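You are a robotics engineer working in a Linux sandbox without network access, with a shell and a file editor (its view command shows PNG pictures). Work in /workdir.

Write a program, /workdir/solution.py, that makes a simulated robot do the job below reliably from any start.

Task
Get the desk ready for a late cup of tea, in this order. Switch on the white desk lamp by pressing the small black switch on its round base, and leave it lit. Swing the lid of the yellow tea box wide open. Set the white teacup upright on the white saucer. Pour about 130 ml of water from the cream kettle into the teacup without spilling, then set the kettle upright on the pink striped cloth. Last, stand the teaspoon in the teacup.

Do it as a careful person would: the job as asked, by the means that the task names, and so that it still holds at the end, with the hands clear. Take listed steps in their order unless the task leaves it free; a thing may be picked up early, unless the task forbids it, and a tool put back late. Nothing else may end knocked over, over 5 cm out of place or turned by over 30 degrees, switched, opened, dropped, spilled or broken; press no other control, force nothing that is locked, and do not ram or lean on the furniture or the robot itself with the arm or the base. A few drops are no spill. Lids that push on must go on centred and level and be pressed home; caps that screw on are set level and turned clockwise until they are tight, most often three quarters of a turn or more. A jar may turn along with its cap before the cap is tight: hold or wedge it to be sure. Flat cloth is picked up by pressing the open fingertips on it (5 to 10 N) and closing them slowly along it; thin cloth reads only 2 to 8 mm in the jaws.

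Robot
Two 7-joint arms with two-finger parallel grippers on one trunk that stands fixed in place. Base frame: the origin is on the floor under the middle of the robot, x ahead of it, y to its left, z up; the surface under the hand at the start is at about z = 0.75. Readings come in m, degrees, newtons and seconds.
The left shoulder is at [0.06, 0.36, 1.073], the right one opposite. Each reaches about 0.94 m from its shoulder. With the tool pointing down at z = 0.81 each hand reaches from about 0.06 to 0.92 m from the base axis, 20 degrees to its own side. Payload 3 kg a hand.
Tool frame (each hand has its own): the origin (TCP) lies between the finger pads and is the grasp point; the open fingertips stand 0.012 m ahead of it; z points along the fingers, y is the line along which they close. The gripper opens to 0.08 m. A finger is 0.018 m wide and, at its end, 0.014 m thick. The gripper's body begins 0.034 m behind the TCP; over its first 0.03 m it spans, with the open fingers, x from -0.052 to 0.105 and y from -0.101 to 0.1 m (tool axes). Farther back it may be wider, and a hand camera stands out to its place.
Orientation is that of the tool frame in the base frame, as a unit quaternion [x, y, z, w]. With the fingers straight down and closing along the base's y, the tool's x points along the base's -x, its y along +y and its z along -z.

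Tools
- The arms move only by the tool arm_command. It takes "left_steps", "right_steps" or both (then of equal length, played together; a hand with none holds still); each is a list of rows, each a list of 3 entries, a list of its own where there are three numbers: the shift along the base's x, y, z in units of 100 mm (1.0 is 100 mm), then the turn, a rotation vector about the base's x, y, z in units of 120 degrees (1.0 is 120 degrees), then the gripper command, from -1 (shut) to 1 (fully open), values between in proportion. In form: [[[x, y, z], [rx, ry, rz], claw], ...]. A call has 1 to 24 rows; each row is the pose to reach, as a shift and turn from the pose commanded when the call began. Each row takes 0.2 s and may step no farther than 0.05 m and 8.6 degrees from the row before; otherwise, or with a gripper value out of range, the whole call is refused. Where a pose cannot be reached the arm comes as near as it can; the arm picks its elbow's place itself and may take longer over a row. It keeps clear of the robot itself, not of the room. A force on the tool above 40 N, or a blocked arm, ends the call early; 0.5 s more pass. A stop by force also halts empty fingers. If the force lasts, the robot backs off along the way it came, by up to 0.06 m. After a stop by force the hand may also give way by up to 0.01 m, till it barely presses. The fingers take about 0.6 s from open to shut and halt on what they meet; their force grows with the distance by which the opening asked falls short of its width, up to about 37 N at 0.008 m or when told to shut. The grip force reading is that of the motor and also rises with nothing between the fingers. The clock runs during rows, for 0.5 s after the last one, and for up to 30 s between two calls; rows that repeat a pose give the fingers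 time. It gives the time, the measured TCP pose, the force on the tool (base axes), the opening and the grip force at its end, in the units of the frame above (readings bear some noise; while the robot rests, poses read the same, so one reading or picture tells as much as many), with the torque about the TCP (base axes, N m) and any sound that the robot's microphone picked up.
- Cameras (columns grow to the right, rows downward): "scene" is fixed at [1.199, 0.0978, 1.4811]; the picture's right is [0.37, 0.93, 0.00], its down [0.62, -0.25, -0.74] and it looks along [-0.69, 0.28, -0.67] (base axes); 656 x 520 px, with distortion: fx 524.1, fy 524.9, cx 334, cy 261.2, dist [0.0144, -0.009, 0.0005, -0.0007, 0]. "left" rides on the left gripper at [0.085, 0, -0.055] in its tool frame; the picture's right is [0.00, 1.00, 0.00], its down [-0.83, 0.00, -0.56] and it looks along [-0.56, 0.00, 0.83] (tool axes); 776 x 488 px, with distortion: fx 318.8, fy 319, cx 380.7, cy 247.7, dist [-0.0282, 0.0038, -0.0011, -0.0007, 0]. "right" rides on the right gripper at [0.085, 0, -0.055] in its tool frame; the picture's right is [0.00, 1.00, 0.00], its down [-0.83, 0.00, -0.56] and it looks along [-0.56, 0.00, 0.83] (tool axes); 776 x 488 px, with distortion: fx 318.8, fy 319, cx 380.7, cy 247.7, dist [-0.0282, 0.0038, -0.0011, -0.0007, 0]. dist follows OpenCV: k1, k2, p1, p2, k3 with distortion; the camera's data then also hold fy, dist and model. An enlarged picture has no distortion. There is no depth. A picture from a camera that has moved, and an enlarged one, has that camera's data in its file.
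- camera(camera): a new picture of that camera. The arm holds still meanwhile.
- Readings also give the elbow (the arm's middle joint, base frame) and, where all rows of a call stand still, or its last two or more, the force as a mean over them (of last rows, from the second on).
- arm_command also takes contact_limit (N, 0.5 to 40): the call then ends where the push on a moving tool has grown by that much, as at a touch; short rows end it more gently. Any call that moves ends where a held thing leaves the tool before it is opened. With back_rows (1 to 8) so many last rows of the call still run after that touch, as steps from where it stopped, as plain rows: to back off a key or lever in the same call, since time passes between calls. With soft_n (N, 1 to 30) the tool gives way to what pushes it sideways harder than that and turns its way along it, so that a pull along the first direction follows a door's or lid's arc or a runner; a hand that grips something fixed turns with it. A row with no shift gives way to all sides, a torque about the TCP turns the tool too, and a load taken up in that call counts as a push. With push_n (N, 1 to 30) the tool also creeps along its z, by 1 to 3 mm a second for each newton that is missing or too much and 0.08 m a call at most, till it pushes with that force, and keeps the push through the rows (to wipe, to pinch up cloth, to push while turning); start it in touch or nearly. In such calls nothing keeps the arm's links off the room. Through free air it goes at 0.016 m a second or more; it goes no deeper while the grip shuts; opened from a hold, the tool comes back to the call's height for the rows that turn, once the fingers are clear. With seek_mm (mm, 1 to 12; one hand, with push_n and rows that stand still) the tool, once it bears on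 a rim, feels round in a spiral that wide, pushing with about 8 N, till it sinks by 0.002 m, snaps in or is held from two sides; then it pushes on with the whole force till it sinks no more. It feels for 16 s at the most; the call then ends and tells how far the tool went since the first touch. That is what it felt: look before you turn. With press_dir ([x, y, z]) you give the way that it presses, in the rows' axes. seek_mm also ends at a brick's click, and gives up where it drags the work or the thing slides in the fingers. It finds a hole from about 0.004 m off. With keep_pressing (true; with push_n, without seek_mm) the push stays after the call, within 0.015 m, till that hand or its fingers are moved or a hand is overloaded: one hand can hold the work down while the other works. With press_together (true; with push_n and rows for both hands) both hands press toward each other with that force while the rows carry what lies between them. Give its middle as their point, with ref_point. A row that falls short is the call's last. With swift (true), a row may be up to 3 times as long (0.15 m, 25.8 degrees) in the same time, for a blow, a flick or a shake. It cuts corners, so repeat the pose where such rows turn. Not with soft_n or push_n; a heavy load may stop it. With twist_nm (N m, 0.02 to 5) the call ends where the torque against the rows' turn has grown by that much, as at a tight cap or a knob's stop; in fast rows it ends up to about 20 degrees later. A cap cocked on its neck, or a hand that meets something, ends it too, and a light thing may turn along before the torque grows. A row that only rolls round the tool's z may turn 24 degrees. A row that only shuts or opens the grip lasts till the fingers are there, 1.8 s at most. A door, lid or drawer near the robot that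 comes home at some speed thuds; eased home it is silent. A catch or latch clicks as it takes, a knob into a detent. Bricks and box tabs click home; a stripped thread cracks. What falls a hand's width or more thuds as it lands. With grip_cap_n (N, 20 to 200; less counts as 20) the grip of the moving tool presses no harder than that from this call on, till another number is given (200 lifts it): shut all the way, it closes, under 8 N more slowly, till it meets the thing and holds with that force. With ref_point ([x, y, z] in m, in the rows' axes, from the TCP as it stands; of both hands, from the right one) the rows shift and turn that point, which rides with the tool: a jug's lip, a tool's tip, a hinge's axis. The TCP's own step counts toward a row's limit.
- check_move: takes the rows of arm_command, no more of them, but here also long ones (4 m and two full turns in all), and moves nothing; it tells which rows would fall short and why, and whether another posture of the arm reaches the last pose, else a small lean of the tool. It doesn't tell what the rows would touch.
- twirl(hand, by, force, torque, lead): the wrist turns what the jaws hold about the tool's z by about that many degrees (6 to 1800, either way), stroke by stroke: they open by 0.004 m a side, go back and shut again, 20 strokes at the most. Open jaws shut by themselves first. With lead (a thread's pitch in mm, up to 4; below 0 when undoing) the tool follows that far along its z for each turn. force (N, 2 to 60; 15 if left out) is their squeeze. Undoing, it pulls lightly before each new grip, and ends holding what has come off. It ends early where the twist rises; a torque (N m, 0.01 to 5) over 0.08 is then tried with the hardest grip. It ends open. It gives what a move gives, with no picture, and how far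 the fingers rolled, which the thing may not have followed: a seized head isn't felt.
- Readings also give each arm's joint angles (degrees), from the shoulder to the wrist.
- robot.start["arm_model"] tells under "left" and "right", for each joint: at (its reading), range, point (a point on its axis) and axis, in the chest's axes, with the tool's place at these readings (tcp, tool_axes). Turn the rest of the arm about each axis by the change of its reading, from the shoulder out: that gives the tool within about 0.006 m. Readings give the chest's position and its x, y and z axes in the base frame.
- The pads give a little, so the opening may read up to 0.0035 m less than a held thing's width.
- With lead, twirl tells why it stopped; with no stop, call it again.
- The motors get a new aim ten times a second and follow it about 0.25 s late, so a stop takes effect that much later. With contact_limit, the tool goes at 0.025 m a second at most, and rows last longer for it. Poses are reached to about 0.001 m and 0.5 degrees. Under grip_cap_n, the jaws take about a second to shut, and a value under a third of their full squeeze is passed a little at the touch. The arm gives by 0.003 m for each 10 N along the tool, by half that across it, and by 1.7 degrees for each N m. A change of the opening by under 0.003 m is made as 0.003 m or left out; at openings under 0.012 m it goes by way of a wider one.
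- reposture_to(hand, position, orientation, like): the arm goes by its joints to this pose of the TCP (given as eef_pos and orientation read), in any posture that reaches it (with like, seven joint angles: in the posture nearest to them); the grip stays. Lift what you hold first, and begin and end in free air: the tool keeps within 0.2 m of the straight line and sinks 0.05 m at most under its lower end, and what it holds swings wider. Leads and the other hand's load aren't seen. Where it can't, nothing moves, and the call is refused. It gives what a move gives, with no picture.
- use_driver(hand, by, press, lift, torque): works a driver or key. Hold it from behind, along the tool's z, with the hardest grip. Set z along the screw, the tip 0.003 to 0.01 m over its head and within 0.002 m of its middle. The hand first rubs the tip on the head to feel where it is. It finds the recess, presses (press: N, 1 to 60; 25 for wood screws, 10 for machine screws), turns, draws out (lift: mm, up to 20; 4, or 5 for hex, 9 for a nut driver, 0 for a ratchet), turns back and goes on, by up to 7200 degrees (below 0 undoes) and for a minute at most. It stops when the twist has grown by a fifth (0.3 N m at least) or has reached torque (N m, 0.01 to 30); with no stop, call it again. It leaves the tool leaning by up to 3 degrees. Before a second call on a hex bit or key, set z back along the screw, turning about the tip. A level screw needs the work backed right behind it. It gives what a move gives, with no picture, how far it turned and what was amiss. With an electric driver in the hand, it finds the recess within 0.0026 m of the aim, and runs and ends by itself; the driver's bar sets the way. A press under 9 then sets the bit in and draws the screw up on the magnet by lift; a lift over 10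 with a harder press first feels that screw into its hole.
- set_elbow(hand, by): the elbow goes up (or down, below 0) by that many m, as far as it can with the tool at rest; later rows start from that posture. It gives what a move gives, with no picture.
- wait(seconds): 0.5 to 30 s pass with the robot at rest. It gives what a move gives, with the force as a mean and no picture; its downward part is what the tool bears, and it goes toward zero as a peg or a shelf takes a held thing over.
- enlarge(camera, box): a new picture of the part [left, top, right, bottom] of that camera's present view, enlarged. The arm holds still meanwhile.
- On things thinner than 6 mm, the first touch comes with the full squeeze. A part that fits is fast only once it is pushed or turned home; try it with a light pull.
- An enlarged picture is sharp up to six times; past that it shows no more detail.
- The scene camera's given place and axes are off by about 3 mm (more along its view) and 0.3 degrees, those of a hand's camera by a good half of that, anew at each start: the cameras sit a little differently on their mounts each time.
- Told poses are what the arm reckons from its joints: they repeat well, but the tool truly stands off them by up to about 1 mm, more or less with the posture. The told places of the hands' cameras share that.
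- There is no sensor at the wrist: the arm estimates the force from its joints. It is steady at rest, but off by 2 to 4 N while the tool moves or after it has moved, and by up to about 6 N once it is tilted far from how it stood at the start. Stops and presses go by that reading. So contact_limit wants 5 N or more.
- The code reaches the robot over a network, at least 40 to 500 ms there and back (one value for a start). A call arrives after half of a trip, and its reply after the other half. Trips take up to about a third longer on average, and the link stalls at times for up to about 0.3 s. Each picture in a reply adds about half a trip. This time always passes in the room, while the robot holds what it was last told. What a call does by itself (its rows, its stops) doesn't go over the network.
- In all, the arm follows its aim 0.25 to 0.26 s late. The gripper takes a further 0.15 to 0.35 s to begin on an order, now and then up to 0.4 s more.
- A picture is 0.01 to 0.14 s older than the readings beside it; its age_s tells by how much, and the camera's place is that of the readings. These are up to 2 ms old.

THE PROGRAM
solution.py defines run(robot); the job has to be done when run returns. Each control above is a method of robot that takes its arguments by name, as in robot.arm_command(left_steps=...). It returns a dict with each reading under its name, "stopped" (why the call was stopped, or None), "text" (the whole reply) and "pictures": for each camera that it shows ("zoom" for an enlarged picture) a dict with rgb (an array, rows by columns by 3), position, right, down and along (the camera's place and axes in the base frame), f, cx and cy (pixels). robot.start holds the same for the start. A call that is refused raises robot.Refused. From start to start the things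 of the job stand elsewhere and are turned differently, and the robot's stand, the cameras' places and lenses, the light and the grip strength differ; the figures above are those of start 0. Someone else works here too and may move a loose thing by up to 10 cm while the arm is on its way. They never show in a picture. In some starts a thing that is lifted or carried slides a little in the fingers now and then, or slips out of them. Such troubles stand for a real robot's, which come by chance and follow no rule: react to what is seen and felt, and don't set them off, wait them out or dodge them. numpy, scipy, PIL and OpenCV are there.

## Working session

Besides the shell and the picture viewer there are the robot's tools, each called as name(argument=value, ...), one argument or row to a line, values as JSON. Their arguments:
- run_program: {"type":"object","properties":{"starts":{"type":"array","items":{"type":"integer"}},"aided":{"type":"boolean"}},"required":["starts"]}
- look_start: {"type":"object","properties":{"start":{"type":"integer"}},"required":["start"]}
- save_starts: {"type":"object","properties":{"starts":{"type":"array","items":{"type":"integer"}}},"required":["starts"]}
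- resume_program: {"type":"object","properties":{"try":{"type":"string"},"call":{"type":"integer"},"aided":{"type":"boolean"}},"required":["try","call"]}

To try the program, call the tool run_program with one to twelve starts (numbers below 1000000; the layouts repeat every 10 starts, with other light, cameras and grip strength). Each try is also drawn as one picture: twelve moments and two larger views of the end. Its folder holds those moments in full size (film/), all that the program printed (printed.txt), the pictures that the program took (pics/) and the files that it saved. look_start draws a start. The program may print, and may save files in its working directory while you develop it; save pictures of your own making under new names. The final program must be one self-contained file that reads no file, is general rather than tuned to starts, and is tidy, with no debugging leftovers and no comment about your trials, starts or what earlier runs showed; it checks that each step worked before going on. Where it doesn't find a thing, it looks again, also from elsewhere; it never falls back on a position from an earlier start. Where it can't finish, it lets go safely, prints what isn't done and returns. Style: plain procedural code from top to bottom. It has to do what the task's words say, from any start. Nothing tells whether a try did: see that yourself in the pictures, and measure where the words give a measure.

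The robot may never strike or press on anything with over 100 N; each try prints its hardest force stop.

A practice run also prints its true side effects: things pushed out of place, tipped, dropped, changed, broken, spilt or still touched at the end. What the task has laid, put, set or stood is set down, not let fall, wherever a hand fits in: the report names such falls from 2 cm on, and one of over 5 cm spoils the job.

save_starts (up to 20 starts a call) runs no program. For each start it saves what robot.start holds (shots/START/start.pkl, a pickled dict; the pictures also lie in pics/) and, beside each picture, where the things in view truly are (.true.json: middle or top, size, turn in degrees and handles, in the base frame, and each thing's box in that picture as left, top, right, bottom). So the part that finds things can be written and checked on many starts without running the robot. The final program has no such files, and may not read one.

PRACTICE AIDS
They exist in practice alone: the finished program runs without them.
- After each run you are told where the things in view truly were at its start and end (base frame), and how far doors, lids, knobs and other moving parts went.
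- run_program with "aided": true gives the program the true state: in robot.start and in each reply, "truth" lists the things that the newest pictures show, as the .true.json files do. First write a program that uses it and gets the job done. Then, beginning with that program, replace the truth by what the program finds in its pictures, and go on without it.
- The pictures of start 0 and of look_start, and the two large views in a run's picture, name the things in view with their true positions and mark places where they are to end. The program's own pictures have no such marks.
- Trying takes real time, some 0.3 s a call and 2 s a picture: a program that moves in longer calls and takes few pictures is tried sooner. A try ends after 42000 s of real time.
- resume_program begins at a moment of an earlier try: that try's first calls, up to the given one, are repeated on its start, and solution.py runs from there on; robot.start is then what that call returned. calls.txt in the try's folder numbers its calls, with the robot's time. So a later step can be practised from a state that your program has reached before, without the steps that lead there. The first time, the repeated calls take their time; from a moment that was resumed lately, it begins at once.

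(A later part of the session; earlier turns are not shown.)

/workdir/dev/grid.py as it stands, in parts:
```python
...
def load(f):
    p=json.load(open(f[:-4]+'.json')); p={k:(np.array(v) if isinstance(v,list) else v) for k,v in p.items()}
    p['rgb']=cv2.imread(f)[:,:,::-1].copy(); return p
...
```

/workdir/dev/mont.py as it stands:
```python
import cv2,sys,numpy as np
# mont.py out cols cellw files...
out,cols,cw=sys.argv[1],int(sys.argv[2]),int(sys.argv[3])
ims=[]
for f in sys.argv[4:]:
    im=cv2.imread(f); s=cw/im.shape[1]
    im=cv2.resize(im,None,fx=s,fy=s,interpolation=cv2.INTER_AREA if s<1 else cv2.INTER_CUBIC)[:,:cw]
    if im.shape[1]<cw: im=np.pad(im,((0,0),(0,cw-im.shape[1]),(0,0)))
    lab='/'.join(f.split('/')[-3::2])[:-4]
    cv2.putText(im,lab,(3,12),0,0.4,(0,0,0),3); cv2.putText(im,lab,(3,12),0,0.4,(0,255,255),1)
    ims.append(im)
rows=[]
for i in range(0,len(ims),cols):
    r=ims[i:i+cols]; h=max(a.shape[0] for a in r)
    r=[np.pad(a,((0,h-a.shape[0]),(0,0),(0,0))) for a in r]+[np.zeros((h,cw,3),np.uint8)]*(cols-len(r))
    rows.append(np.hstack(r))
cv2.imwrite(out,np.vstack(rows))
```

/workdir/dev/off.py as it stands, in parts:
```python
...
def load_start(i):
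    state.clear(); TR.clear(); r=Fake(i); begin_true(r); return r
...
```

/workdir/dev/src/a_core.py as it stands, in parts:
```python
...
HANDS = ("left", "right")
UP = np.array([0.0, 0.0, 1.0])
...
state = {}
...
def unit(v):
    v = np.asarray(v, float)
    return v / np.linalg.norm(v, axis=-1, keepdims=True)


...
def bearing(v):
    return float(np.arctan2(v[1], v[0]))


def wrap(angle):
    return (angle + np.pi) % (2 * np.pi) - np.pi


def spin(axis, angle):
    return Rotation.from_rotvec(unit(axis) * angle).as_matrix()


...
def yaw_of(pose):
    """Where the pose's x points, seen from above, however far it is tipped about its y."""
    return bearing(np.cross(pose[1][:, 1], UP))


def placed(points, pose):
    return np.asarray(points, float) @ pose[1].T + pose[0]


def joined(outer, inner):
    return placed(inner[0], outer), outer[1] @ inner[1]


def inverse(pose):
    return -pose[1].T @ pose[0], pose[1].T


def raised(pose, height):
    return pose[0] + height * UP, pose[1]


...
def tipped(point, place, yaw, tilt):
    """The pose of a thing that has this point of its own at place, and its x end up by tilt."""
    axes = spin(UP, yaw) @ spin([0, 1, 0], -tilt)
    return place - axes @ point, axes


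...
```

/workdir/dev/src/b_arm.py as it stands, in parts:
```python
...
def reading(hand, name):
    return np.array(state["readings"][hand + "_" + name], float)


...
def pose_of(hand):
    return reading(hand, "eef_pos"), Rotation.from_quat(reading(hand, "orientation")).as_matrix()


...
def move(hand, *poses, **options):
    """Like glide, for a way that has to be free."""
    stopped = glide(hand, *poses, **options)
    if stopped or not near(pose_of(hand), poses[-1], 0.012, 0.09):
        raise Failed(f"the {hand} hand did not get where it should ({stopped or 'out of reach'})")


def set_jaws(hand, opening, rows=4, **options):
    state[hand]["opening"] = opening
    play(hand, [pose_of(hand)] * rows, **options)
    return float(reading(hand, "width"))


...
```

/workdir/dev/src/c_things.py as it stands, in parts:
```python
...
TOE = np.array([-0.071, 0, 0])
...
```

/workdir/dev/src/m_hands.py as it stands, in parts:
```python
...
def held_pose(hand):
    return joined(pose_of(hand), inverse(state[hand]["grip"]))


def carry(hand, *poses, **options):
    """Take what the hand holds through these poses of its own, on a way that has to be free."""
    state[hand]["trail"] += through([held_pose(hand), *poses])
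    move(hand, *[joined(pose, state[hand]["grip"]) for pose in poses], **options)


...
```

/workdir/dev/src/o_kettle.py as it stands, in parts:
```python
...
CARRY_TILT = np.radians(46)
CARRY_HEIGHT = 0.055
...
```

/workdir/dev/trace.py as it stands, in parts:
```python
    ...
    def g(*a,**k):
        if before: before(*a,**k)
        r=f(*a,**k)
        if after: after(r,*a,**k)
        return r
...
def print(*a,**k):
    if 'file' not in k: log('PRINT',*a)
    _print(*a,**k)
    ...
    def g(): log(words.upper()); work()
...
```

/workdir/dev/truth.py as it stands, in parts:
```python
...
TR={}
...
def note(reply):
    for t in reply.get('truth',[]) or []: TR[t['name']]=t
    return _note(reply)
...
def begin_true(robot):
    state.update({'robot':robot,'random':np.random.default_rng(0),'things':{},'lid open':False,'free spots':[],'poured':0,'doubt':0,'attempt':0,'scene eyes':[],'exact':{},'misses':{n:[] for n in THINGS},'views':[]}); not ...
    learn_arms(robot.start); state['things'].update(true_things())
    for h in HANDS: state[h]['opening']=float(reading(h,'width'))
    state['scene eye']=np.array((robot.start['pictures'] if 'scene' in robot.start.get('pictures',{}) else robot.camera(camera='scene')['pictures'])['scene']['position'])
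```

View /workdir/view/a.png

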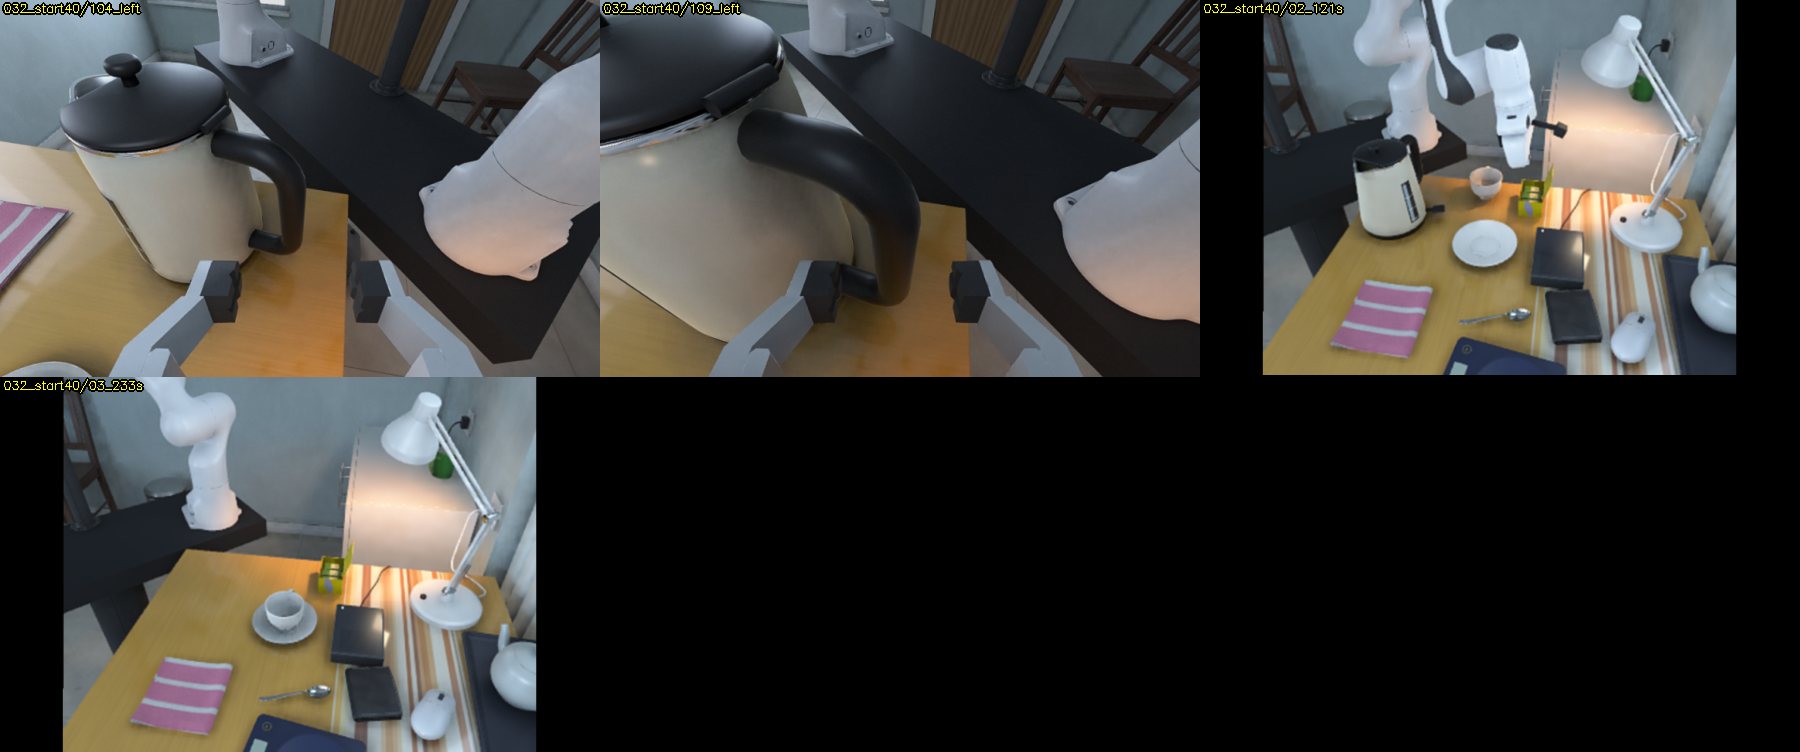

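```bash
cd /workdir; cat > solution.py <<'E'
def run(robot):
    s=robot.start
    print(s['text'][:900])
    r=robot.camera(camera='scene'); robot.camera(camera='left')
    print([t for t in r['truth'] if t['name']=='kettle'])
    robot.enlarge(camera='scene',box=[0,60,330,360])
E
```

```text
(no output)
```

resume_program(
  try="032_start40",
  call=92,
  aided=true,
)

```text
start 40: the program ran to its end; ended at 222 s after 3 calls; force stops 0; side effects: kettle tipped; kettle is still touched; picture: runs/033_start40/film.png
truly, at the start (base frame, m): desk lamp switch middle [0.749, 0.585, 0.772], slid to -0.0 (shut 0.0, open 0.002); tea box lid middle [0.544, 0.445, 0.8], turned to -0.0 degrees (shut 0.0, open 115.0); teacup middle [0.436, 0.391, 0.781], turned 140.0 degrees; saucer middle [0.608, 0.269, 0.76], turned -45.0 degrees; kettle middle [0.373, 0.168, 0.848], turned 121.0 degrees; dish cloth middle [0.643, 0.007, 0.753], its own corners [[0.535, 0.008, 0.751], [0.539, 0.003, 0.753], [0.542, 0.006, 0.754], [0.543, 0.011, 0.756]], 27% lying open; teaspoon middle [0.778, 0.176, 0.757], turned 59.0 degrees; kettle lid middle [0.387, 0.144, 0.949], turned to -0.0 degrees (shut 0.0, open 82.0); tea box middle [0.544, 0.446, 0.774], turned -45.0 degrees; kettle switch middle [0.444, 0.238, 0.772], turned to -0.0 degrees (shut 0.0, open 14.0); desk lamp middle [0.686, 0.644, 0.978], turned -100.0 degrees
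truly, at the end (base frame, m): desk lamp switch middle [0.749, 0.585, 0.772], slid to -0.0 (shut 0.0, open 0.002); tea box lid middle [0.58, 0.482, 0.83], turned to 107.4 degrees (shut 0.0, open 115.0); teacup middle [0.602, 0.278, 0.787], turned 130.0 degrees; saucer middle [0.608, 0.269, 0.76], turned -45.0 degrees; kettle middle [0.444, 0.092, 0.951], turned 113.0 degrees; dish cloth middle [0.643, 0.007, 0.753], its own corners [[0.535, 0.008, 0.751], [0.539, 0.003, 0.753], [0.542, 0.006, 0.754], [0.543, 0.011, 0.756]], 27% lying open; teaspoon middle [0.778, 0.176, 0.757], turned 59.0 degrees; kettle lid middle [0.467, 0.011, 1.014], turned to -0.0 degrees (shut 0.0, open 82.0); kettle switch middle [0.517, 0.186, 0.914], turned to -0.0 degrees (shut 0.0, open 14.0); left desk drawer middle [0.621, 0.056, 0.652], slid to 0.0 (shut 0.0, open 0.32)
truly, parts that move: desk lamp switch slides from 0 (shut) to 2 (open) mm: -0 at the start, -0 to 2 on the way, -0 at the end; tea box lid turns from 0 (shut) to 115 (open) degrees: -0 at the start, -0 to 107.4 on the way, 107.4 at the end; kettle lid turns from 0 (shut) to 82 (open) degrees: -0 at the start, -0 to -0 on the way, -0 at the end; kettle switch turns from 0 (shut) to 14 (open) degrees: -0 at the start, -0 to -0 on the way, -0 at the end; scale power key slides from 0 (shut) to 2 (open) mm: -0 at the start, -0 to -0 on the way, -0 at the end; scale tare key slides from 0 (shut) to 2 (open) mm: -0 at the start, -0 to -0 on the way, -0 at the end; left desk drawer slides from 0 (shut) to 320 (open) mm: 0 at the start, 0 to 0 on the way, 0 at the end
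clock: 220.8
left_eef_pos: [0.412, 0.1104, 1.0448]
left_orientation: [-0.582, 0.626, 0.075, -0.513]
left_force: [-1.2, 0.1, -14.1]
left_torque: [0.24, 0.45, -0.21]
left_width: 0.001
left_grasp_force: 30.9
left_joint angles: [-35.9, 8.4, 52.6, 124.2, 39.3, 95.2, 91.8]
left_elbow: [0.176, 0.3628, 1.3779]
right_eef_pos: [0.1931, -0.5693, 1.3841]
right_orientation: [-0.523, 0.827, 0.11, 0.175]
right_force: [-1.0, -0.1, 1.4]
right_torque: [-0.07, -0.04, 0.02]
right_width: 0.08
right_grasp_force: 0.0
right_joint angles: [-15.2, -45.4, -28.1, 105.2, 4.6, 120.7, -97.6]
right_elbow: [-0.118, -0.3521, 1.347]
left joints allow a turn about the tool's z of: [360.0, -20.0]
chest position: [0.0002, -0.0001, 1.0729]
chest axes: [[1.0, 0.0, -0.0001], [0.0, 1.0, 0.0], [0.0001, 0.0, 1.0]]
[{'name': 'kettle', 'centre': [0.444, 0.092, 0.951], 'size': [0.219, 0.156, 0.196], 'yaw': 113.0, 'tilt': 38, 'foot_top_z': [0.801, 1.102], 'handles': [[0.418, 0.151, 1.02]]}]
```

```bash
cd /workdir; ls runs/033_start40/pics | tail; python3 dev/mont.py view/a.png 2 800 $(ls runs/033_start40/pics/*left.png | tail -1) $(ls runs/033_start40/pics/*zoom.png | tail -1)
```

```text
116_scene.json
116_scene.png
117_left.json
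117_left.png
118_zoom.json
118_zoom.png
```

View /workdir/view/a.png

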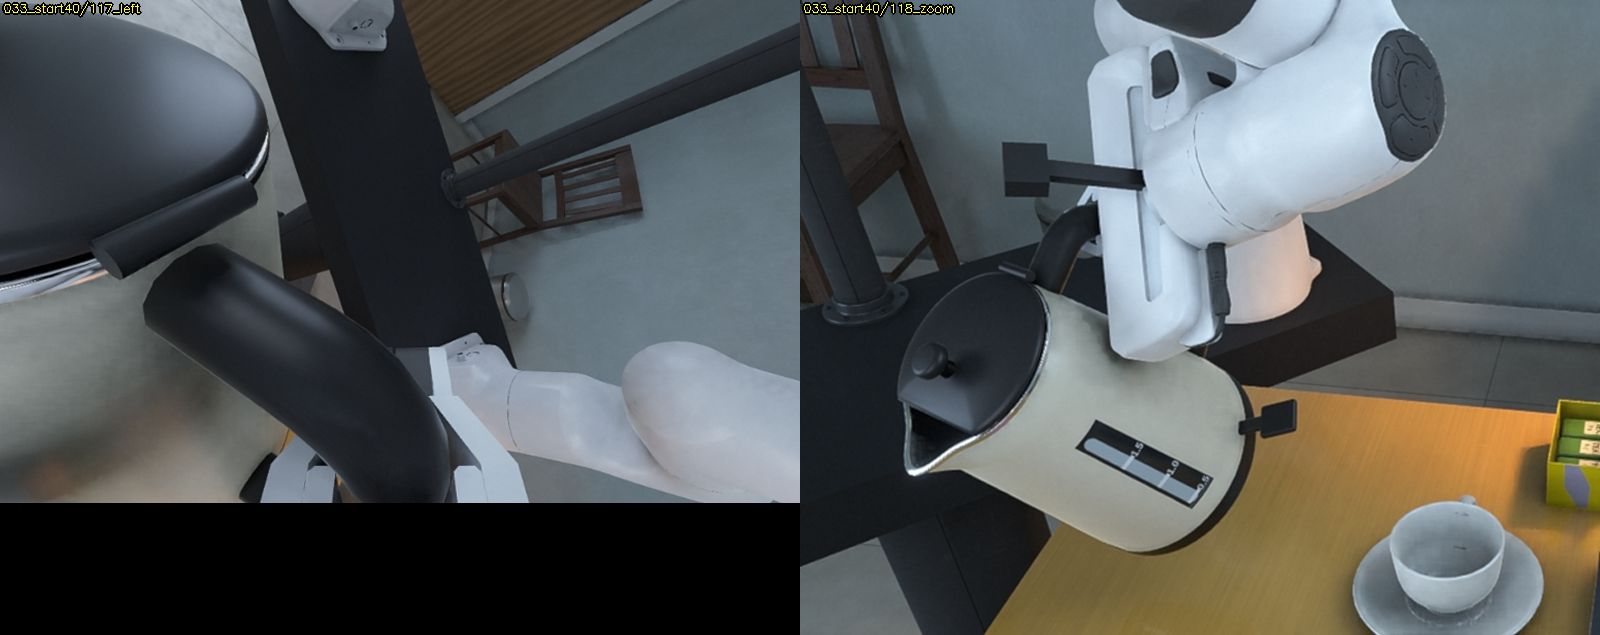

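```bash
cd /workdir
cat > dev/x1.py <<'E'
def run(robot):
    begin_true(robot); hand='left'
    k=(np.array([0.389+0.002,0.1414-0.002,0.75]),spin(UP,np.radians(121)))
    state['things']['kettle']=k
    grip=joined(inverse(k),pose_of(hand)); state[hand].update(holds='kettle',grip=grip,opening=0,trail=[])
    print('grip',grip[0].round(4),reading(hand,'width'),reading(hand,'force'),reading(hand,'torque'))
    end=(np.array([0.412, 0.1104, 1.0448]),Rotation.from_quat([-0.582, 0.626, 0.075, -0.513]).as_matrix())
    e=joined(end,inverse(grip)); turn=wrap(yaw_of(e)-yaw_of(k)); print('turn',np.degrees(turn),placed(TOE,e),placed(TOE,k))
    turn=np.radians(25*np.round(np.degrees(turn)/25))
    toe,yaw=placed(TOE,k),yaw_of(k)
    stops = [tipped(TOE, toe, yaw + turn * np.clip(1.5 * part - 0.3, 0, 1), CARRY_TILT * part) for part in np.linspace(0, 1, 7)[1:]]
    stops+=[raised(stops[-1],0.01),raised(stops[-1],0.025),raised(stops[-1],CARRY_HEIGHT)]
    for s in stops:
        carry(hand,s,step=0.012,angle=0.045,rest=1)
        r=note(robot.camera(camera='scene')); t=TR['kettle']; p=held_pose(hand)
        print('%.1f w %.4f'%(state['readings']['clock'],reading(hand,'width')),reading(hand,'force'),reading(hand,'torque'),'tilt %.0f/%s yaw %.0f/%s'%(np.degrees(np.arccos(p[1][2,2])),t['tilt'],np.degrees(yaw_of(p)),t['yaw']),t['foot_top_z'],((np.array(t['handles'][0])-placed([0.125,0,0.113],p))@pose_of(hand)[1]*1000).round())
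E
cat dev/src/[a-z]_*.py dev/truth.py dev/x1.py > solution.py
```

```text
(no output)
```

resume_program(
  try="032_start40",
  call=90,
  aided=true,
)

```text
start 40: the program ran to its end; ended at 231 s after 19 calls; force stops 0; side effects: kettle tipped; kettle is still touched; picture: runs/034_start40/film.png
truly, at the start (base frame, m): desk lamp switch middle [0.749, 0.585, 0.772], slid to -0.0 (shut 0.0, open 0.002); tea box lid middle [0.544, 0.445, 0.8], turned to -0.0 degrees (shut 0.0, open 115.0); teacup middle [0.436, 0.391, 0.781], turned 140.0 degrees; saucer middle [0.608, 0.269, 0.76], turned -45.0 degrees; kettle middle [0.373, 0.168, 0.848], turned 121.0 degrees; dish cloth middle [0.643, 0.007, 0.753], its own corners [[0.535, 0.008, 0.751], [0.539, 0.003, 0.753], [0.542, 0.006, 0.754], [0.543, 0.011, 0.756]], 27% lying open; teaspoon middle [0.778, 0.176, 0.757], turned 59.0 degrees; kettle lid middle [0.387, 0.144, 0.949], turned to -0.0 degrees (shut 0.0, open 82.0); tea box middle [0.544, 0.446, 0.774], turned -45.0 degrees; kettle switch middle [0.444, 0.238, 0.772], turned to -0.0 degrees (shut 0.0, open 14.0); desk lamp middle [0.686, 0.644, 0.978], turned -100.0 degrees
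truly, at the end (base frame, m): desk lamp switch middle [0.749, 0.585, 0.772], slid to -0.0 (shut 0.0, open 0.002); tea box lid middle [0.58, 0.482, 0.83], turned to 107.4 degrees (shut 0.0, open 115.0); teacup middle [0.602, 0.278, 0.787], turned 130.0 degrees; saucer middle [0.608, 0.269, 0.76], turned -45.0 degrees; kettle middle [0.434, 0.091, 0.95], turned 110.0 degrees; dish cloth middle [0.643, 0.007, 0.753], its own corners [[0.535, 0.008, 0.751], [0.539, 0.003, 0.753], [0.542, 0.006, 0.754], [0.543, 0.011, 0.756]], 27% lying open; teaspoon middle [0.778, 0.176, 0.757], turned 59.0 degrees; kettle lid middle [0.464, 0.012, 1.011], turned to -0.0 degrees (shut 0.0, open 82.0); kettle switch middle [0.5, 0.187, 0.904], turned to -0.0 degrees (shut 0.0, open 14.0); left desk drawer middle [0.621, 0.056, 0.652], slid to 0.0 (shut 0.0, open 0.32)
truly, parts that move: desk lamp switch slides from 0 (shut) to 2 (open) mm: -0 at the start, -0 to 2 on the way, -0 at the end; tea box lid turns from 0 (shut) to 115 (open) degrees: -0 at the start, -0 to 107.4 on the way, 107.4 at the end; kettle lid turns from 0 (shut) to 82 (open) degrees: -0 at the start, -0 to -0 on the way, -0 at the end; kettle switch turns from 0 (shut) to 14 (open) degrees: -0 at the start, -0 to -0 on the way, -0 at the end; scale power key slides from 0 (shut) to 2 (open) mm: -0 at the start, -0 to -0 on the way, -0 at the end; scale tare key slides from 0 (shut) to 2 (open) mm: -0 at the start, -0 to -0 on the way, -0 at the end; left desk drawer slides from 0 (shut) to 320 (open) mm: 0 at the start, 0 to 0 on the way, 0 at the end
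grip [ 0.1258 -0.0021  0.1407] 0.023 [ 0.6 -1.4 -0.9] [-0.16  0.03 -0.28]
turn 0.0710803387468251 [0.42963591 0.07802857 0.80569885] [0.4275677  0.07854112 0.75      ]
216.1 w 0.0230 [-3.   2.8 -5.1] [ 0.2  -0.03 -0.12] tilt 8/8 yaw 121/122.0 [0.749, 0.972] [-0.  3.  0.]
217.9 w 0.0237 [-3.2  4.9 -2.4] [-0.1   0.03 -0.16] tilt 15/13 yaw 121/121.0 [0.746, 0.991] [-9.  2. -3.]
220.0 w 0.0054 [-1.4  2.2 -9.5] [ 0.35  0.31 -0.12] tilt 24/18 yaw 121/113.0 [0.747, 1.005] [-21.  -0. -20.]
221.9 w 0.0051 [ -2.    0.1 -14.8] [ 0.6   0.48 -0.13] tilt 31/25 yaw 121/112.0 [0.75, 1.021] [-21.  -1. -20.]
223.8 w 0.0026 [ -1.4   0.6 -14.6] [0.3  0.3  0.01] tilt 38/31 yaw 121/111.0 [0.752, 1.033] [-20.  -3. -20.]
225.9 w 0.0026 [ -1.1  -0.6 -13.3] [ 0.18  0.22 -0.12] tilt 45/38 yaw 121/110.0 [0.752, 1.043] [-20.  -3. -20.]
227.4 w 0.0026 [ -1.9  -0.6 -14. ] [ 0.06  0.26 -0.21] tilt 46/39 yaw 121/110.0 [0.759, 1.052] [-20.  -3. -20.]
229.0 w 0.0026 [ -0.8   0.4 -14.1] [ 0.26  0.21 -0.17] tilt 46/39 yaw 121/110.0 [0.773, 1.066] [-20.  -4. -20.]
230.9 w 0.0026 [  0.3   0.8 -14.9] [ 0.18  0.35 -0.08] tilt 46/39 yaw 121/110.0 [0.804, 1.096] [-21.  -3. -20.]
```

```bash
cd /workdir; cat > /tmp/t.py <<'E'
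exec(open('/workdir/dev/pv.py').read())
load_start(40)
for run in sorted(glob.glob('/workdir/runs/0[23][0-9]_start*/dump.pkl')):
    D=pickle.load(open(run,'rb')); rows=[]
    for d in D:
        for h in HANDS:
            a=d['arms'][h]
            if a['holds']=='kettle' and a['grip'] is not None and a['grip'][0][2]<0.17 and 'kettle' in d['truth']:
                t=d['truth']['kettle']; hd=(np.array(t['handles'][0])-a['pose'][0])@a['pose'][1]*1000
                rows.append((h,a,t,hd))
    if rows:
        h,a,t,hd=rows[0]; g=a['grip']; z=g[1][:,2]
        print(run.split('/')[3],h[0],'pitch %.0f skew %.0f camup %d'%(np.degrees(-np.arcsin(z@unit([-0.055,0,1]))),np.degrees(np.arctan2(-z[0],abs(z[1]))),np.sign(g[1][2,0])),' | '.join('%s w%.1f t%s'%(hd.round().astype(int),a['width']*1000,t['tilt']) for h,a,t,hd in (rows[0],rows[len(rows)//2],rows[-1])))
E
python3 /tmp/t.py; grep -h "grasp_force" runs/03[02]_start*/printed.txt | head -3
```

```text
027_start2 r pitch 0 skew 20 camup 1 [-28  -1   5] w22.7 t46 | [-27  -1   6] w22.7 t50 | [-27  -1   6] w22.7 t46
028_start10 l pitch 15 skew 22 camup 1 [-26   1  13] w23.0 t45 | [-26   2  11] w23.0 t51 | [-27   1  12] w23.0 t46
028_start11 r pitch -0 skew 20 camup 1 [-29   1   4] w22.8 t45 | [-29   1   5] w22.8 t50 | [-28   1   5] w22.8 t46
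028_start13 r pitch -0 skew 20 camup 1 [-28  -2   5] w22.9 t45 | [-28  -2   5] w22.9 t50 | [-27  -2   4] w22.9 t46
028_start14 r pitch -0 skew 20 camup 1 [-27   1   4] w22.8 t46 | [-27   1   4] w22.8 t50 | [-27   1   4] w22.8 t46
028_start15 l pitch 0 skew 20 camup 1 [-28  -2   4] w22.8 t46 | [-29  -1   5] w22.8 t50 | [-30  -2   6] w22.8 t46
028_start16 r pitch -0 skew 20 camup 1 [-28  -2   5] w22.9 t46 | [-28  -2   4] w22.9 t50 | [-28  -1   4] w22.9 t46
028_start18 r pitch 15 skew 22 camup 1 [-26   2  11] w22.9 t46 | [-26   1  11] w22.9 t50 | [-26   2  10] w22.9 t47
028_start19 r pitch -0 skew 20 camup 1 [-28  -2   4] w22.7 t46 | [-28  -2   4] w22.7 t50 | [-28  -1   4] w22.7 t46
029_start20 l pitch 15 skew 22 camup 1 [-34   1  10] w23.5 t44 | [-32   0  16] w22.8 t46 | [-32  -1  16] w22.8 t45
029_start21 r pitch 0 skew 20 camup 1 [-27   2   4] w22.8 t46 | [-28   1   6] w22.8 t45 | [-27   1   6] w22.8 t45
029_start22 r pitch -0 skew 20 camup 1 [-28  -2   4] w22.7 t46 | [-29  -2   7] w22.9 t44 | [-28  -2   7] w22.9 t44
029_start23 r pitch -0 skew 20 camup 1 [-28   1   4] w22.7 t46 | [-27   1   4] w22.7 t46 | [-35   2   6] w23.0 t47
029_start24 r pitch -0 skew 20 camup 1 [-27   1   3] w22.8 t46 | [-28   1   4] w22.8 t46 | [-28   2   4] w22.8 t45
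029_start25 l pitch 0 skew 20 camup 1 [-28  -2   4] w22.9 t46 | [-28  -2  10] w22.9 t43 | [-28  -2   9] w22.9 t43
029_start26 r pitch -0 skew 20 camup 1 [-27  -2   4] w22.8 t46 | [-27  -2   8] w22.9 t44 | [-27  -1   7] w22.9 t44
029_start27 r pitch -0 skew 20 camup 1 [-28   1   4] w22.9 t45 | [-28   1   4] w22.9 t46 | [-30   1   5] w22.9 t46
029_start29 r pitch 0 skew 20 camup 1 [-27  -2   4] w22.6 t45 | [-27  -1   5] w22.6 t46 | [-27  -2   5] w22.6 t45
030_start30 l pitch 15 skew 22 camup 1 [-27   2   9] w22.9 t48 | [-27   1   4] w22.9 t46 | [-28   2   2] w22.9 t46
030_start32 r pitch -0 skew 20 camup 1 [-27  -2   3] w22.7 t46 | [-26  -1   3] w22.9 t46 | [-27  -1   4] w22.9 t45
030_start33 r pitch 0 skew 20 camup 1 [-28   2   4] w22.8 t46 | [-27   2   3] w22.8 t46 | [-27  -2   3] w22.8 t45
030_start34 r pitch 0 skew 20 camup 1 [-35   2   3] w22.8 t46 | [-28   1   1] w22.8 t46 | [-35   1   6] w22.8 t46
030_start35 l pitch -0 skew 20 camup 1 [-27  -2   4] w22.7 t46 | [-27  -1   3] w22.7 t46 | [-27  -2   4] w22.7 t46
030_start37 r pitch -0 skew 20 camup 1 [-28   2   4] w22.8 t46 | [-28   2   2] w22.8 t46 | [-29   2   2] w22.8 t46
030_start38 r pitch 15 skew 22 camup 1 [-26   2  10] w23.0 t46 | [-26   2  10] w23.0 t46 | [-27   1   9] w23.0 t45
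030_start39 r pitch -0 skew 20 camup 1 [-28   1   3] w22.9 t46 | [-28   2   1] w22.9 t46 | [-28   1   2] w22.9 t46
032_start41 r pitch -0 skew 20 camup 1 [-27   1   4] w22.6 t45 | [-27   1   4] w22.6 t68 | [-27   1   3] w22.6 t46
032_start42 r pitch -0 skew 20 camup 1 [-27  -2   4] w22.8 t45 | [-28  -2   4] w22.8 t46 | [-27  -2   6] w22.8 t46
032_start43 r pitch 0 skew 20 camup 1 [-28   1   3] w22.7 t46 | [-28   2   4] w22.7 t53 | [-28   1   4] w22.7 t45
032_start44 r pitch 0 skew 20 camup 1 [-29   2   4] w22.8 t46 | [-31   2  11] w22.9 t70 | [-33   2  15] w22.9 t46
032_start45 l pitch -0 skew 21 camup 1 [-27  -2   5] w22.8 t46 | [-28  -2   3] w22.8 t64 | [-26  -1   2] w22.8 t46
032_start46 r pitch 0 skew 20 camup 1 [-26  -1   3] w22.8 t46 | [-27  -2   3] w22.8 t46 | [-27  -2   3] w22.8 t45
032_start48 r pitch 15 skew 22 camup 1 [-26   1  12] w22.9 t45 | [-26   1  10] w22.9 t65 | [-26   0  10] w22.9 t45
032_start49 r pitch -0 skew 20 camup 1 [-28  -1   2] w22.9 t46 | [-27  -2   1] w22.9 t46 | [-28  -2   5] w22.9 t46
```

```bash
cd /workdir; python3 - <<'E'
s=open('dev/x1.py').read()
s=s.replace("    grip=joined(inverse(k)","    set_jaws(hand,0.04); move(hand,raised(pose_of(hand),-DZ),step=0.004); set_jaws(hand,0)\n    grip=joined(inverse(k)",1)
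s=s.replace("    end=(np","    turn=0\n    #",1).replace("    e=joined(end","    #",1).replace("    turn=np.radians(25","    #",1)
s=s.replace("raised(stops[-1],CARRY_HEIGHT)]","raised(stops[-1],CARRY_HEIGHT)]; stops+=[(stops[-1][0]+[0,-0.02*i,0],stops[-1][1]) for i in (1,2,3,2,1,0,1,2,3,2,1,0)]")
s=s.replace("[0.125,0,0.113]","[0.125,0,0.113]")
open('dev/x1.py','w').write("DZ=0.012\n"+s)
E
cat dev/src/[a-z]_*.py dev/truth.py dev/x1.py > solution.py
```

```text
(no output)
```

resume_program(
  try="032_start40",
  call=90,
  aided=true,
)

```text
start 40: the program ran to its end; ended at 257 s after 46 calls; force stops 0; side effects: kettle tipped; kettle is still touched; picture: runs/035_start40/film.png
truly, at the start (base frame, m): desk lamp switch middle [0.749, 0.585, 0.772], slid to -0.0 (shut 0.0, open 0.002); tea box lid middle [0.544, 0.445, 0.8], turned to -0.0 degrees (shut 0.0, open 115.0); teacup middle [0.436, 0.391, 0.781], turned 140.0 degrees; saucer middle [0.608, 0.269, 0.76], turned -45.0 degrees; kettle middle [0.373, 0.168, 0.848], turned 121.0 degrees; dish cloth middle [0.643, 0.007, 0.753], its own corners [[0.535, 0.008, 0.751], [0.539, 0.003, 0.753], [0.542, 0.006, 0.754], [0.543, 0.011, 0.756]], 27% lying open; teaspoon middle [0.778, 0.176, 0.757], turned 59.0 degrees; kettle lid middle [0.387, 0.144, 0.949], turned to -0.0 degrees (shut 0.0, open 82.0); tea box middle [0.544, 0.446, 0.774], turned -45.0 degrees; kettle switch middle [0.444, 0.238, 0.772], turned to -0.0 degrees (shut 0.0, open 14.0); desk lamp middle [0.686, 0.644, 0.978], turned -100.0 degrees
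truly, at the end (base frame, m): desk lamp switch middle [0.749, 0.585, 0.772], slid to -0.0 (shut 0.0, open 0.002); tea box lid middle [0.58, 0.482, 0.83], turned to 107.4 degrees (shut 0.0, open 115.0); teacup middle [0.602, 0.278, 0.787], turned 130.0 degrees; saucer middle [0.608, 0.269, 0.76], turned -45.0 degrees; kettle middle [0.429, 0.086, 0.947], turned 125.0 degrees; dish cloth middle [0.643, 0.007, 0.753], its own corners [[0.535, 0.008, 0.751], [0.539, 0.003, 0.753], [0.542, 0.006, 0.754], [0.543, 0.011, 0.756]], 27% lying open; teaspoon middle [0.778, 0.176, 0.757], turned 59.0 degrees; kettle lid middle [0.472, 0.003, 0.993], turned to -0.0 degrees (shut 0.0, open 82.0); kettle switch middle [0.478, 0.199, 0.922], turned to -0.0 degrees (shut 0.0, open 14.0); vacuum packet of tea middle [0.574, 0.435, 0.775], turned -44.0 degrees; left desk drawer middle [0.621, 0.056, 0.652], slid to 0.0 (shut 0.0, open 0.32)
truly, parts that move: desk lamp switch slides from 0 (shut) to 2 (open) mm: -0 at the start, -0 to -0 on the way, -0 at the end; tea box lid turns from 0 (shut) to 115 (open) degrees: -0 at the start, -0 to 107.4 on the way, 107.4 at the end; kettle lid turns from 0 (shut) to 82 (open) degrees: -0 at the start, -0 to -0 on the way, -0 at the end; kettle switch turns from 0 (shut) to 14 (open) degrees: -0 at the start, -0 to -0 on the way, -0 at the end; left desk drawer slides from 0 (shut) to 320 (open) mm: 0 at the start, 0 to 0 on the way, 0 at the end
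grip [ 0.1264 -0.0022  0.128 ] 0.023 [-3.3  1.4 -0.3] [-0.04 -0.11 -0.29]
221.7 w 0.0230 [-3.   0.6 -5.2] [ 0.03 -0.26 -0.14] tilt 8/8 yaw 121/121.0 [0.749, 0.973] [-0.  2.  0.]
223.5 w 0.0230 [-2.9  1.8 -7.5] [ 0.1  -0.12  0.02] tilt 16/15 yaw 121/121.0 [0.749, 0.996] [-0.  3.  0.]
225.4 w 0.0230 [-1.   0.6 -5. ] [ 0.07  0.14 -0.37] tilt 23/23 yaw 121/121.0 [0.748, 1.014] [-0.  3.  1.]
227.2 w 0.0230 [-3.1  0.8 -4.8] [ 0.26  0.07 -0.39] tilt 30/31 yaw 121/121.0 [0.748, 1.028] [0. 3. 0.]
229.3 w 0.0230 [-4.4  0.1 -3.5] [ 0.2   0.34 -0.28] tilt 38/38 yaw 121/122.0 [0.747, 1.037] [-1.  3. -0.]
231.4 w 0.0230 [-2.4  2.8  2. ] [ 0.24  0.34 -0.1 ] tilt 46/46 yaw 121/121.0 [0.747, 1.041] [-0.  3.  0.]
232.9 w 0.0230 [ -1.   -1.4 -14. ] [ 0.32  0.2  -0.2 ] tilt 46/48 yaw 121/125.0 [0.748, 1.052] [0. 3. 0.]
234.6 w 0.0230 [ -0.5  -0.3 -14.3] [ 0.26  0.23 -0.11] tilt 46/48 yaw 121/125.0 [0.766, 1.071] [-1.  2. -0.]
236.5 w 0.0230 [ -2.3   0.3 -14.2] [ 0.36  0.17 -0.1 ] tilt 46/48 yaw 121/125.0 [0.795, 1.099] [-1.  2. -1.]
238.1 w 0.0230 [ -0.5   2.2 -14.6] [0.21 0.23 0.02] tilt 46/48 yaw 121/125.0 [0.795, 1.099] [-0.  3. -0.]
240.2 w 0.0230 [ -0.2   1.6 -15.1] [0.33 0.4  0.04] tilt 46/48 yaw 121/125.0 [0.795, 1.099] [-1.  4. -1.]
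241.9 w 0.0230 [ -0.4   0.4 -15.3] [ 0.27  0.29 -0.17] tilt 46/48 yaw 121/125.0 [0.795, 1.099] [ 0.  3. -1.]
243.5 w 0.0230 [  0.4   2.3 -14.6] [ 0.23  0.29 -0.01] tilt 46/48 yaw 121/125.0 [0.795, 1.1] [-1.  3. -0.]
245.2 w 0.0230 [ -2.8  -1.7 -14.3] [ 0.28  0.1  -0.3 ] tilt 46/48 yaw 121/125.0 [0.794, 1.099] [-0.  3. -0.]
246.8 w 0.0230 [ -2.2   1.8 -13.5] [ 0.15  0.22 -0.03] tilt 46/48 yaw 121/125.0 [0.795, 1.099] [-1.  3. -0.]
248.4 w 0.0230 [ -2.3   0.9 -15.4] [0.17 0.33 0.  ] tilt 46/48 yaw 121/125.0 [0.795, 1.1] [-1.  3. -1.]
250.1 w 0.0230 [ -2.   -0.5 -12.9] [ 0.26  0.21 -0.23] tilt 46/48 yaw 121/125.0 [0.794, 1.099] [-1.  3. -0.]
251.8 w 0.0230 [ -2.4   1.3 -14.6] [0.28 0.44 0.02] tilt 46/48 yaw 121/125.0 [0.795, 1.1] [-0.  3. -1.]
253.4 w 0.0230 [ -0.2   0.5 -13.8] [ 0.22  0.24 -0.19] tilt 46/48 yaw 121/125.0 [0.794, 1.1] [-0.  3. -1.]
255.1 w 0.0230 [ -2.    1.  -14.4] [ 0.4   0.24 -0.07] tilt 46/48 yaw 121/125.0 [0.794, 1.099] [-0.  3. -1.]
256.7 w 0.0230 [ -3.1  -1.8 -14. ] [ 0.4   0.22 -0.31] tilt 46/48 yaw 121/125.0 [0.794, 1.1] [-1.  2. -0.]
```

```bash
cd /workdir; sed -i 's/^DZ=.*/DZ=0.0/; s/(1,2,3,2,1,0,1,2,3,2,1,0)/(1,2)/' dev/x1.py; cat dev/src/[a-z]_*.py dev/truth.py dev/x1.py > solution.py
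```

```text
(no output)
```

resume_program(
  try="032_start40",
  call=90,
  aided=true,
)

```text
start 40: the program ran to its end; ended at 240 s after 26 calls; force stops 0; side effects: kettle tipped; kettle is still touched; picture: runs/036_start40/film.png
truly, at the start (base frame, m): desk lamp switch middle [0.749, 0.585, 0.772], slid to -0.0 (shut 0.0, open 0.002); tea box lid middle [0.544, 0.445, 0.8], turned to -0.0 degrees (shut 0.0, open 115.0); teacup middle [0.436, 0.391, 0.781], turned 140.0 degrees; saucer middle [0.608, 0.269, 0.76], turned -45.0 degrees; kettle middle [0.373, 0.168, 0.848], turned 121.0 degrees; dish cloth middle [0.643, 0.007, 0.753], its own corners [[0.535, 0.008, 0.751], [0.539, 0.003, 0.753], [0.542, 0.006, 0.754], [0.543, 0.011, 0.756]], 27% lying open; teaspoon middle [0.778, 0.176, 0.757], turned 59.0 degrees; kettle lid middle [0.387, 0.144, 0.949], turned to -0.0 degrees (shut 0.0, open 82.0); tea box middle [0.544, 0.446, 0.774], turned -45.0 degrees; kettle switch middle [0.444, 0.238, 0.772], turned to -0.0 degrees (shut 0.0, open 14.0); desk lamp middle [0.686, 0.644, 0.978], turned -100.0 degrees
truly, at the end (base frame, m): desk lamp switch middle [0.749, 0.585, 0.772], slid to -0.0 (shut 0.0, open 0.002); tea box lid middle [0.58, 0.482, 0.83], turned to 107.4 degrees (shut 0.0, open 115.0); teacup middle [0.602, 0.278, 0.787], turned 130.0 degrees; saucer middle [0.608, 0.269, 0.76], turned -45.0 degrees; kettle middle [0.428, 0.048, 0.947], turned 122.0 degrees; dish cloth middle [0.643, 0.007, 0.753], its own corners [[0.535, 0.008, 0.751], [0.539, 0.003, 0.753], [0.542, 0.006, 0.754], [0.543, 0.011, 0.756]], 27% lying open; teaspoon middle [0.778, 0.176, 0.757], turned 59.0 degrees; kettle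 lid middle [0.474, -0.033, 0.995], turned to -0.0 degrees (shut 0.0, open 82.0); kettle switch middle [0.476, 0.159, 0.915], turned to -0.0 degrees (shut 0.0, open 14.0); left desk drawer middle [0.621, 0.056, 0.652], slid to 0.0 (shut 0.0, open 0.32)
truly, parts that move: desk lamp switch slides from 0 (shut) to 2 (open) mm: -0 at the start, -0 to -0 on the way, -0 at the end; tea box lid turns from 0 (shut) to 115 (open) degrees: -0 at the start, -0 to 107.4 on the way, 107.4 at the end; kettle lid turns from 0 (shut) to 82 (open) degrees: -0 at the start, -0 to -0 on the way, -0 at the end; kettle switch turns from 0 (shut) to 14 (open) degrees: -0 at the start, -0 to -0 on the way, -0 at the end; left desk drawer slides from 0 (shut) to 320 (open) mm: 0 at the start, 0 to 0 on the way, 0 at the end
grip [ 0.1258 -0.0021  0.1407] 0.023 [-0.8 -0.3 -1.3] [-0.21 -0.04 -0.32]
221.1 w 0.0230 [-5.3  4.9 -4.4] [ 0.01 -0.14  0.02] tilt 8/8 yaw 121/122.0 [0.749, 0.972] [-0.  2.  0.]
222.9 w 0.0230 [-3.7  3.  -5.1] [ 0.13  0.02 -0.24] tilt 15/15 yaw 121/122.0 [0.749, 0.996] [-0.  3.  1.]
224.8 w 0.0230 [-3.8  3.  -2.4] [ 0.35  0.05 -0.26] tilt 23/23 yaw 121/122.0 [0.748, 1.014] [ 0.  3. -0.]
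226.7 w 0.0230 [-6.2  4.6  0.5] [ 0.43  0.08 -0.08] tilt 31/31 yaw 121/121.0 [0.748, 1.028] [-0.  3.  0.]
228.5 w 0.0230 [-3.   2.   1.6] [ 0.02 -0.03 -0.39] tilt 38/37 yaw 121/121.0 [0.746, 1.037] [-4.  3. -2.]
230.6 w 0.0230 [-0.9  1.1  3.8] [ 0.14  0.08 -0.31] tilt 46/45 yaw 121/121.0 [0.746, 1.041] [-5.  3. -2.]
232.1 w 0.0230 [ -0.1  -0.3 -15.3] [ 0.09  0.32 -0.13] tilt 46/46 yaw 121/122.0 [0.751, 1.044] [-5.  3. -3.]
233.9 w 0.0230 [ -1.5   0.3 -15.8] [ 0.08  0.02 -0.04] tilt 46/46 yaw 121/122.0 [0.774, 1.068] [-5.  3. -2.]
235.7 w 0.0230 [ -0.3  -0.3 -14.5] [ 0.42  0.25 -0.39] tilt 46/46 yaw 121/122.0 [0.8, 1.095] [-5.  3. -2.]
237.4 w 0.0230 [ -2.1   0.4 -12.9] [ 0.22 -0.05 -0.11] tilt 46/47 yaw 121/122.0 [0.798, 1.096] [-5.  3. -4.]
239.2 w 0.0230 [ -0.5   1.6 -15. ] [-0.05  0.31 -0.29] tilt 46/47 yaw 121/122.0 [0.798, 1.096] [-5.  3. -3.]
```

```bash
cd /workdir; cat > /tmp/t.py <<'E'
exec(open('/workdir/dev/pv.py').read())
from scipy.optimize import least_squares
load_start(40)
def kpose(t,guess):
    def f(x):
        R=Rotation.from_rotvec(x[3:]).as_matrix()@guess[1]; p=guess[0]+x[:3]
        return np.r_[placed([0.031,0,0.098],(p,R))-t['centre'],placed([0.1244,0,0.113],(p,R))-t['handles'][0],0.06*(np.arccos(R[2,2])-np.radians(t['tilt'])),0.06*wrap(bearing(R[:,0])-np.radians(t['yaw']))*np.hypot(*R[:2,0]),1e-3*x[3:]]
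    r=least_squares(f,np.zeros(6)); return (guess[0]+r.x[:3],Rotation.from_rotvec(r.x[3:]).as_matrix()@guess[1]),r.cost
for run in sorted(glob.glob('/workdir/runs/0[23][029]_start*/dump.pkl')):
    D=pickle.load(open(run,'rb')); rows=[]; last=None; lt=None
    for d in D:
        for h in HANDS:
            a=d['arms'][h]
            if a['holds']=='kettle' and a['grip'] is not None and a['grip'][0][2]<0.17 and 'kettle' in d['truth']:
                t=d['truth']['kettle']
                if t==lt: continue
                lt=t
                hd=(np.array(t['handles'][0])-a['pose'][0])@a['pose'][1]*1000
                if np.linalg.norm(hd)>60: continue
                P,c=kpose(t,joined(a['pose'],inverse(a['grip']))); K=joined(inverse(a['pose']),P)
                u=K[1]@unit([-0.05,0,1]); b=placed([0.124,0,0.14],K); s=-b[0]/u[0]; at=b+s*u
                v=np.array([140+1000*s,1000*at[2],np.degrees(np.arctan2(u[2],u[0]))])
                if last is None or abs(v-last)[:2].max()>2.2 or abs(v-last)[2]>4: rows.append('t%d h%.0f z%.0f a%.0f'%(t['tilt'],*v)); last=v
    if rows: print(run.split('/')[3],' | '.join(rows))
E
python3 /tmp/t.py; for i in 42 43 46 49; do grep -E "HOLD" runs/032_start$i/log.txt | head -1 | cut -c1-100; done
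```

```text
029_start20 t44 h149 z-0 a-16 | t47 h146 z4 a-12 | t46 h146 z5 a-19
029_start21 t46 h140 z4 a1 | t45 h141 z3 a-5
029_start22 t46 h141 z5 a3 | t44 h142 z4 a-6
029_start23 t46 h141 z3 a-2 | t47 h148 z8 a4
029_start24 t46 h140 z3 a-0
029_start25 t46 h141 z4 a1 | t43 h141 z6 a-7
029_start26 t46 h140 z3 a-2 | t44 h140 z5 a-6 | t44 h141 z3 a-9
029_start27 t45 h141 z4 a0 | t46 h141 z1 a-6 | t46 h143 z4 a-1
029_start29 t45 h141 z4 a1
030_start30 t48 h140 z3 a-12 | t47 h141 z-1 a-14 | t47 h140 z2 a-7 | t46 h141 z3 a-2 | t46 h141 z4 a2 | t46 h141 z1 a-2 | t46 h141 z4 a1 | t46 h141 z1 a-2 | t46 h141 z4 a1 | t46 h141 z5 a6
030_start32 t46 h140 z3 a-1 | t46 h140 z5 a4 | t45 h140 z2 a-2
030_start33 t46 h141 z6 a3 | t46 h140 z4 a-1 | t46 h141 z1 a-4 | t46 h140 z6 a4 | t46 h139 z3 a-2 | t46 h140 z4 a3 | t45 h140 z2 a-0
030_start34 t46 h148 z3 a1 | t46 h149 z0 a-3 | t46 h149 z3 a2 | t46 h141 z3 a1 | t46 h141 z1 a-0 | t48 h148 z8 a4 | t46 h148 z11 a9
030_start35 t46 h140 z4 a2 | t45 h140 z2 a-2 | t46 h140 z5 a1
030_start37 t46 h141 z2 a-2 | t46 h141 z5 a4 | t46 h141 z2 a-2 | t46 h141 z4 a5
030_start38 t46 h140 z3 a-15
030_start39 t46 h141 z2 a-1
032_start41 t45 h140 z4 a1 | t46 h140 z1 a-3 | t46 h140 z4 a2 | t46 h140 z2 a-3
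032_start42 t45 h140 z3 a-1 | t46 h141 z6 a3 | t53 h140 z1 a-2 | t44 h141 z4 a-4
032_start43 t46 h141 z2 a-1
032_start44 t46 h142 z4 a1 | t46 h145 z5 a2 | t70 h146 z4 a-14 | t74 h145 z7 a-10 | t75 h146 z4 a-14 | t47 h147 z10 a-10 | t46 h148 z6 a-15
032_start45 t46 h140 z5 a2 | t45 h140 z3 a-1
032_start46 t46 h140 z2 a-2 | t45 h141 z4 a1
032_start48 t45 h140 z4 a-15 | t65 h140 z1 a-18 | t69 h140 z4 a-13 | t73 h140 z1 a-16
032_start49 t46 h141 z2 a0 | t58 h141 z4 a5 | t43 h141 z3 a-4
[885/2901]   HOLD 76.3 876.1:-14.400/69.0 878.0:-14.100/103.1 879.9:-14.000/111.3 881.7:-14.100/113.
[243/1882]   HOLD 77.3 236.5:-12.100/71.6 237.8:-12.000/83.5 239.1:-11.800/104.8 240.4:-11.800/111.0
[258/1890]   HOLD 74.3 249.5:-11.500/28.8 251.2:-11.300/43.9 252.8:-11.200/61.1 254.5:-11.200/66.7 2
[239/1660]   HOLD 76.3 232.3:-13.000/29.9 233.6:-12.900/22.5 234.9:-12.900/39.2 236.2:-12.800/29.8 2
```

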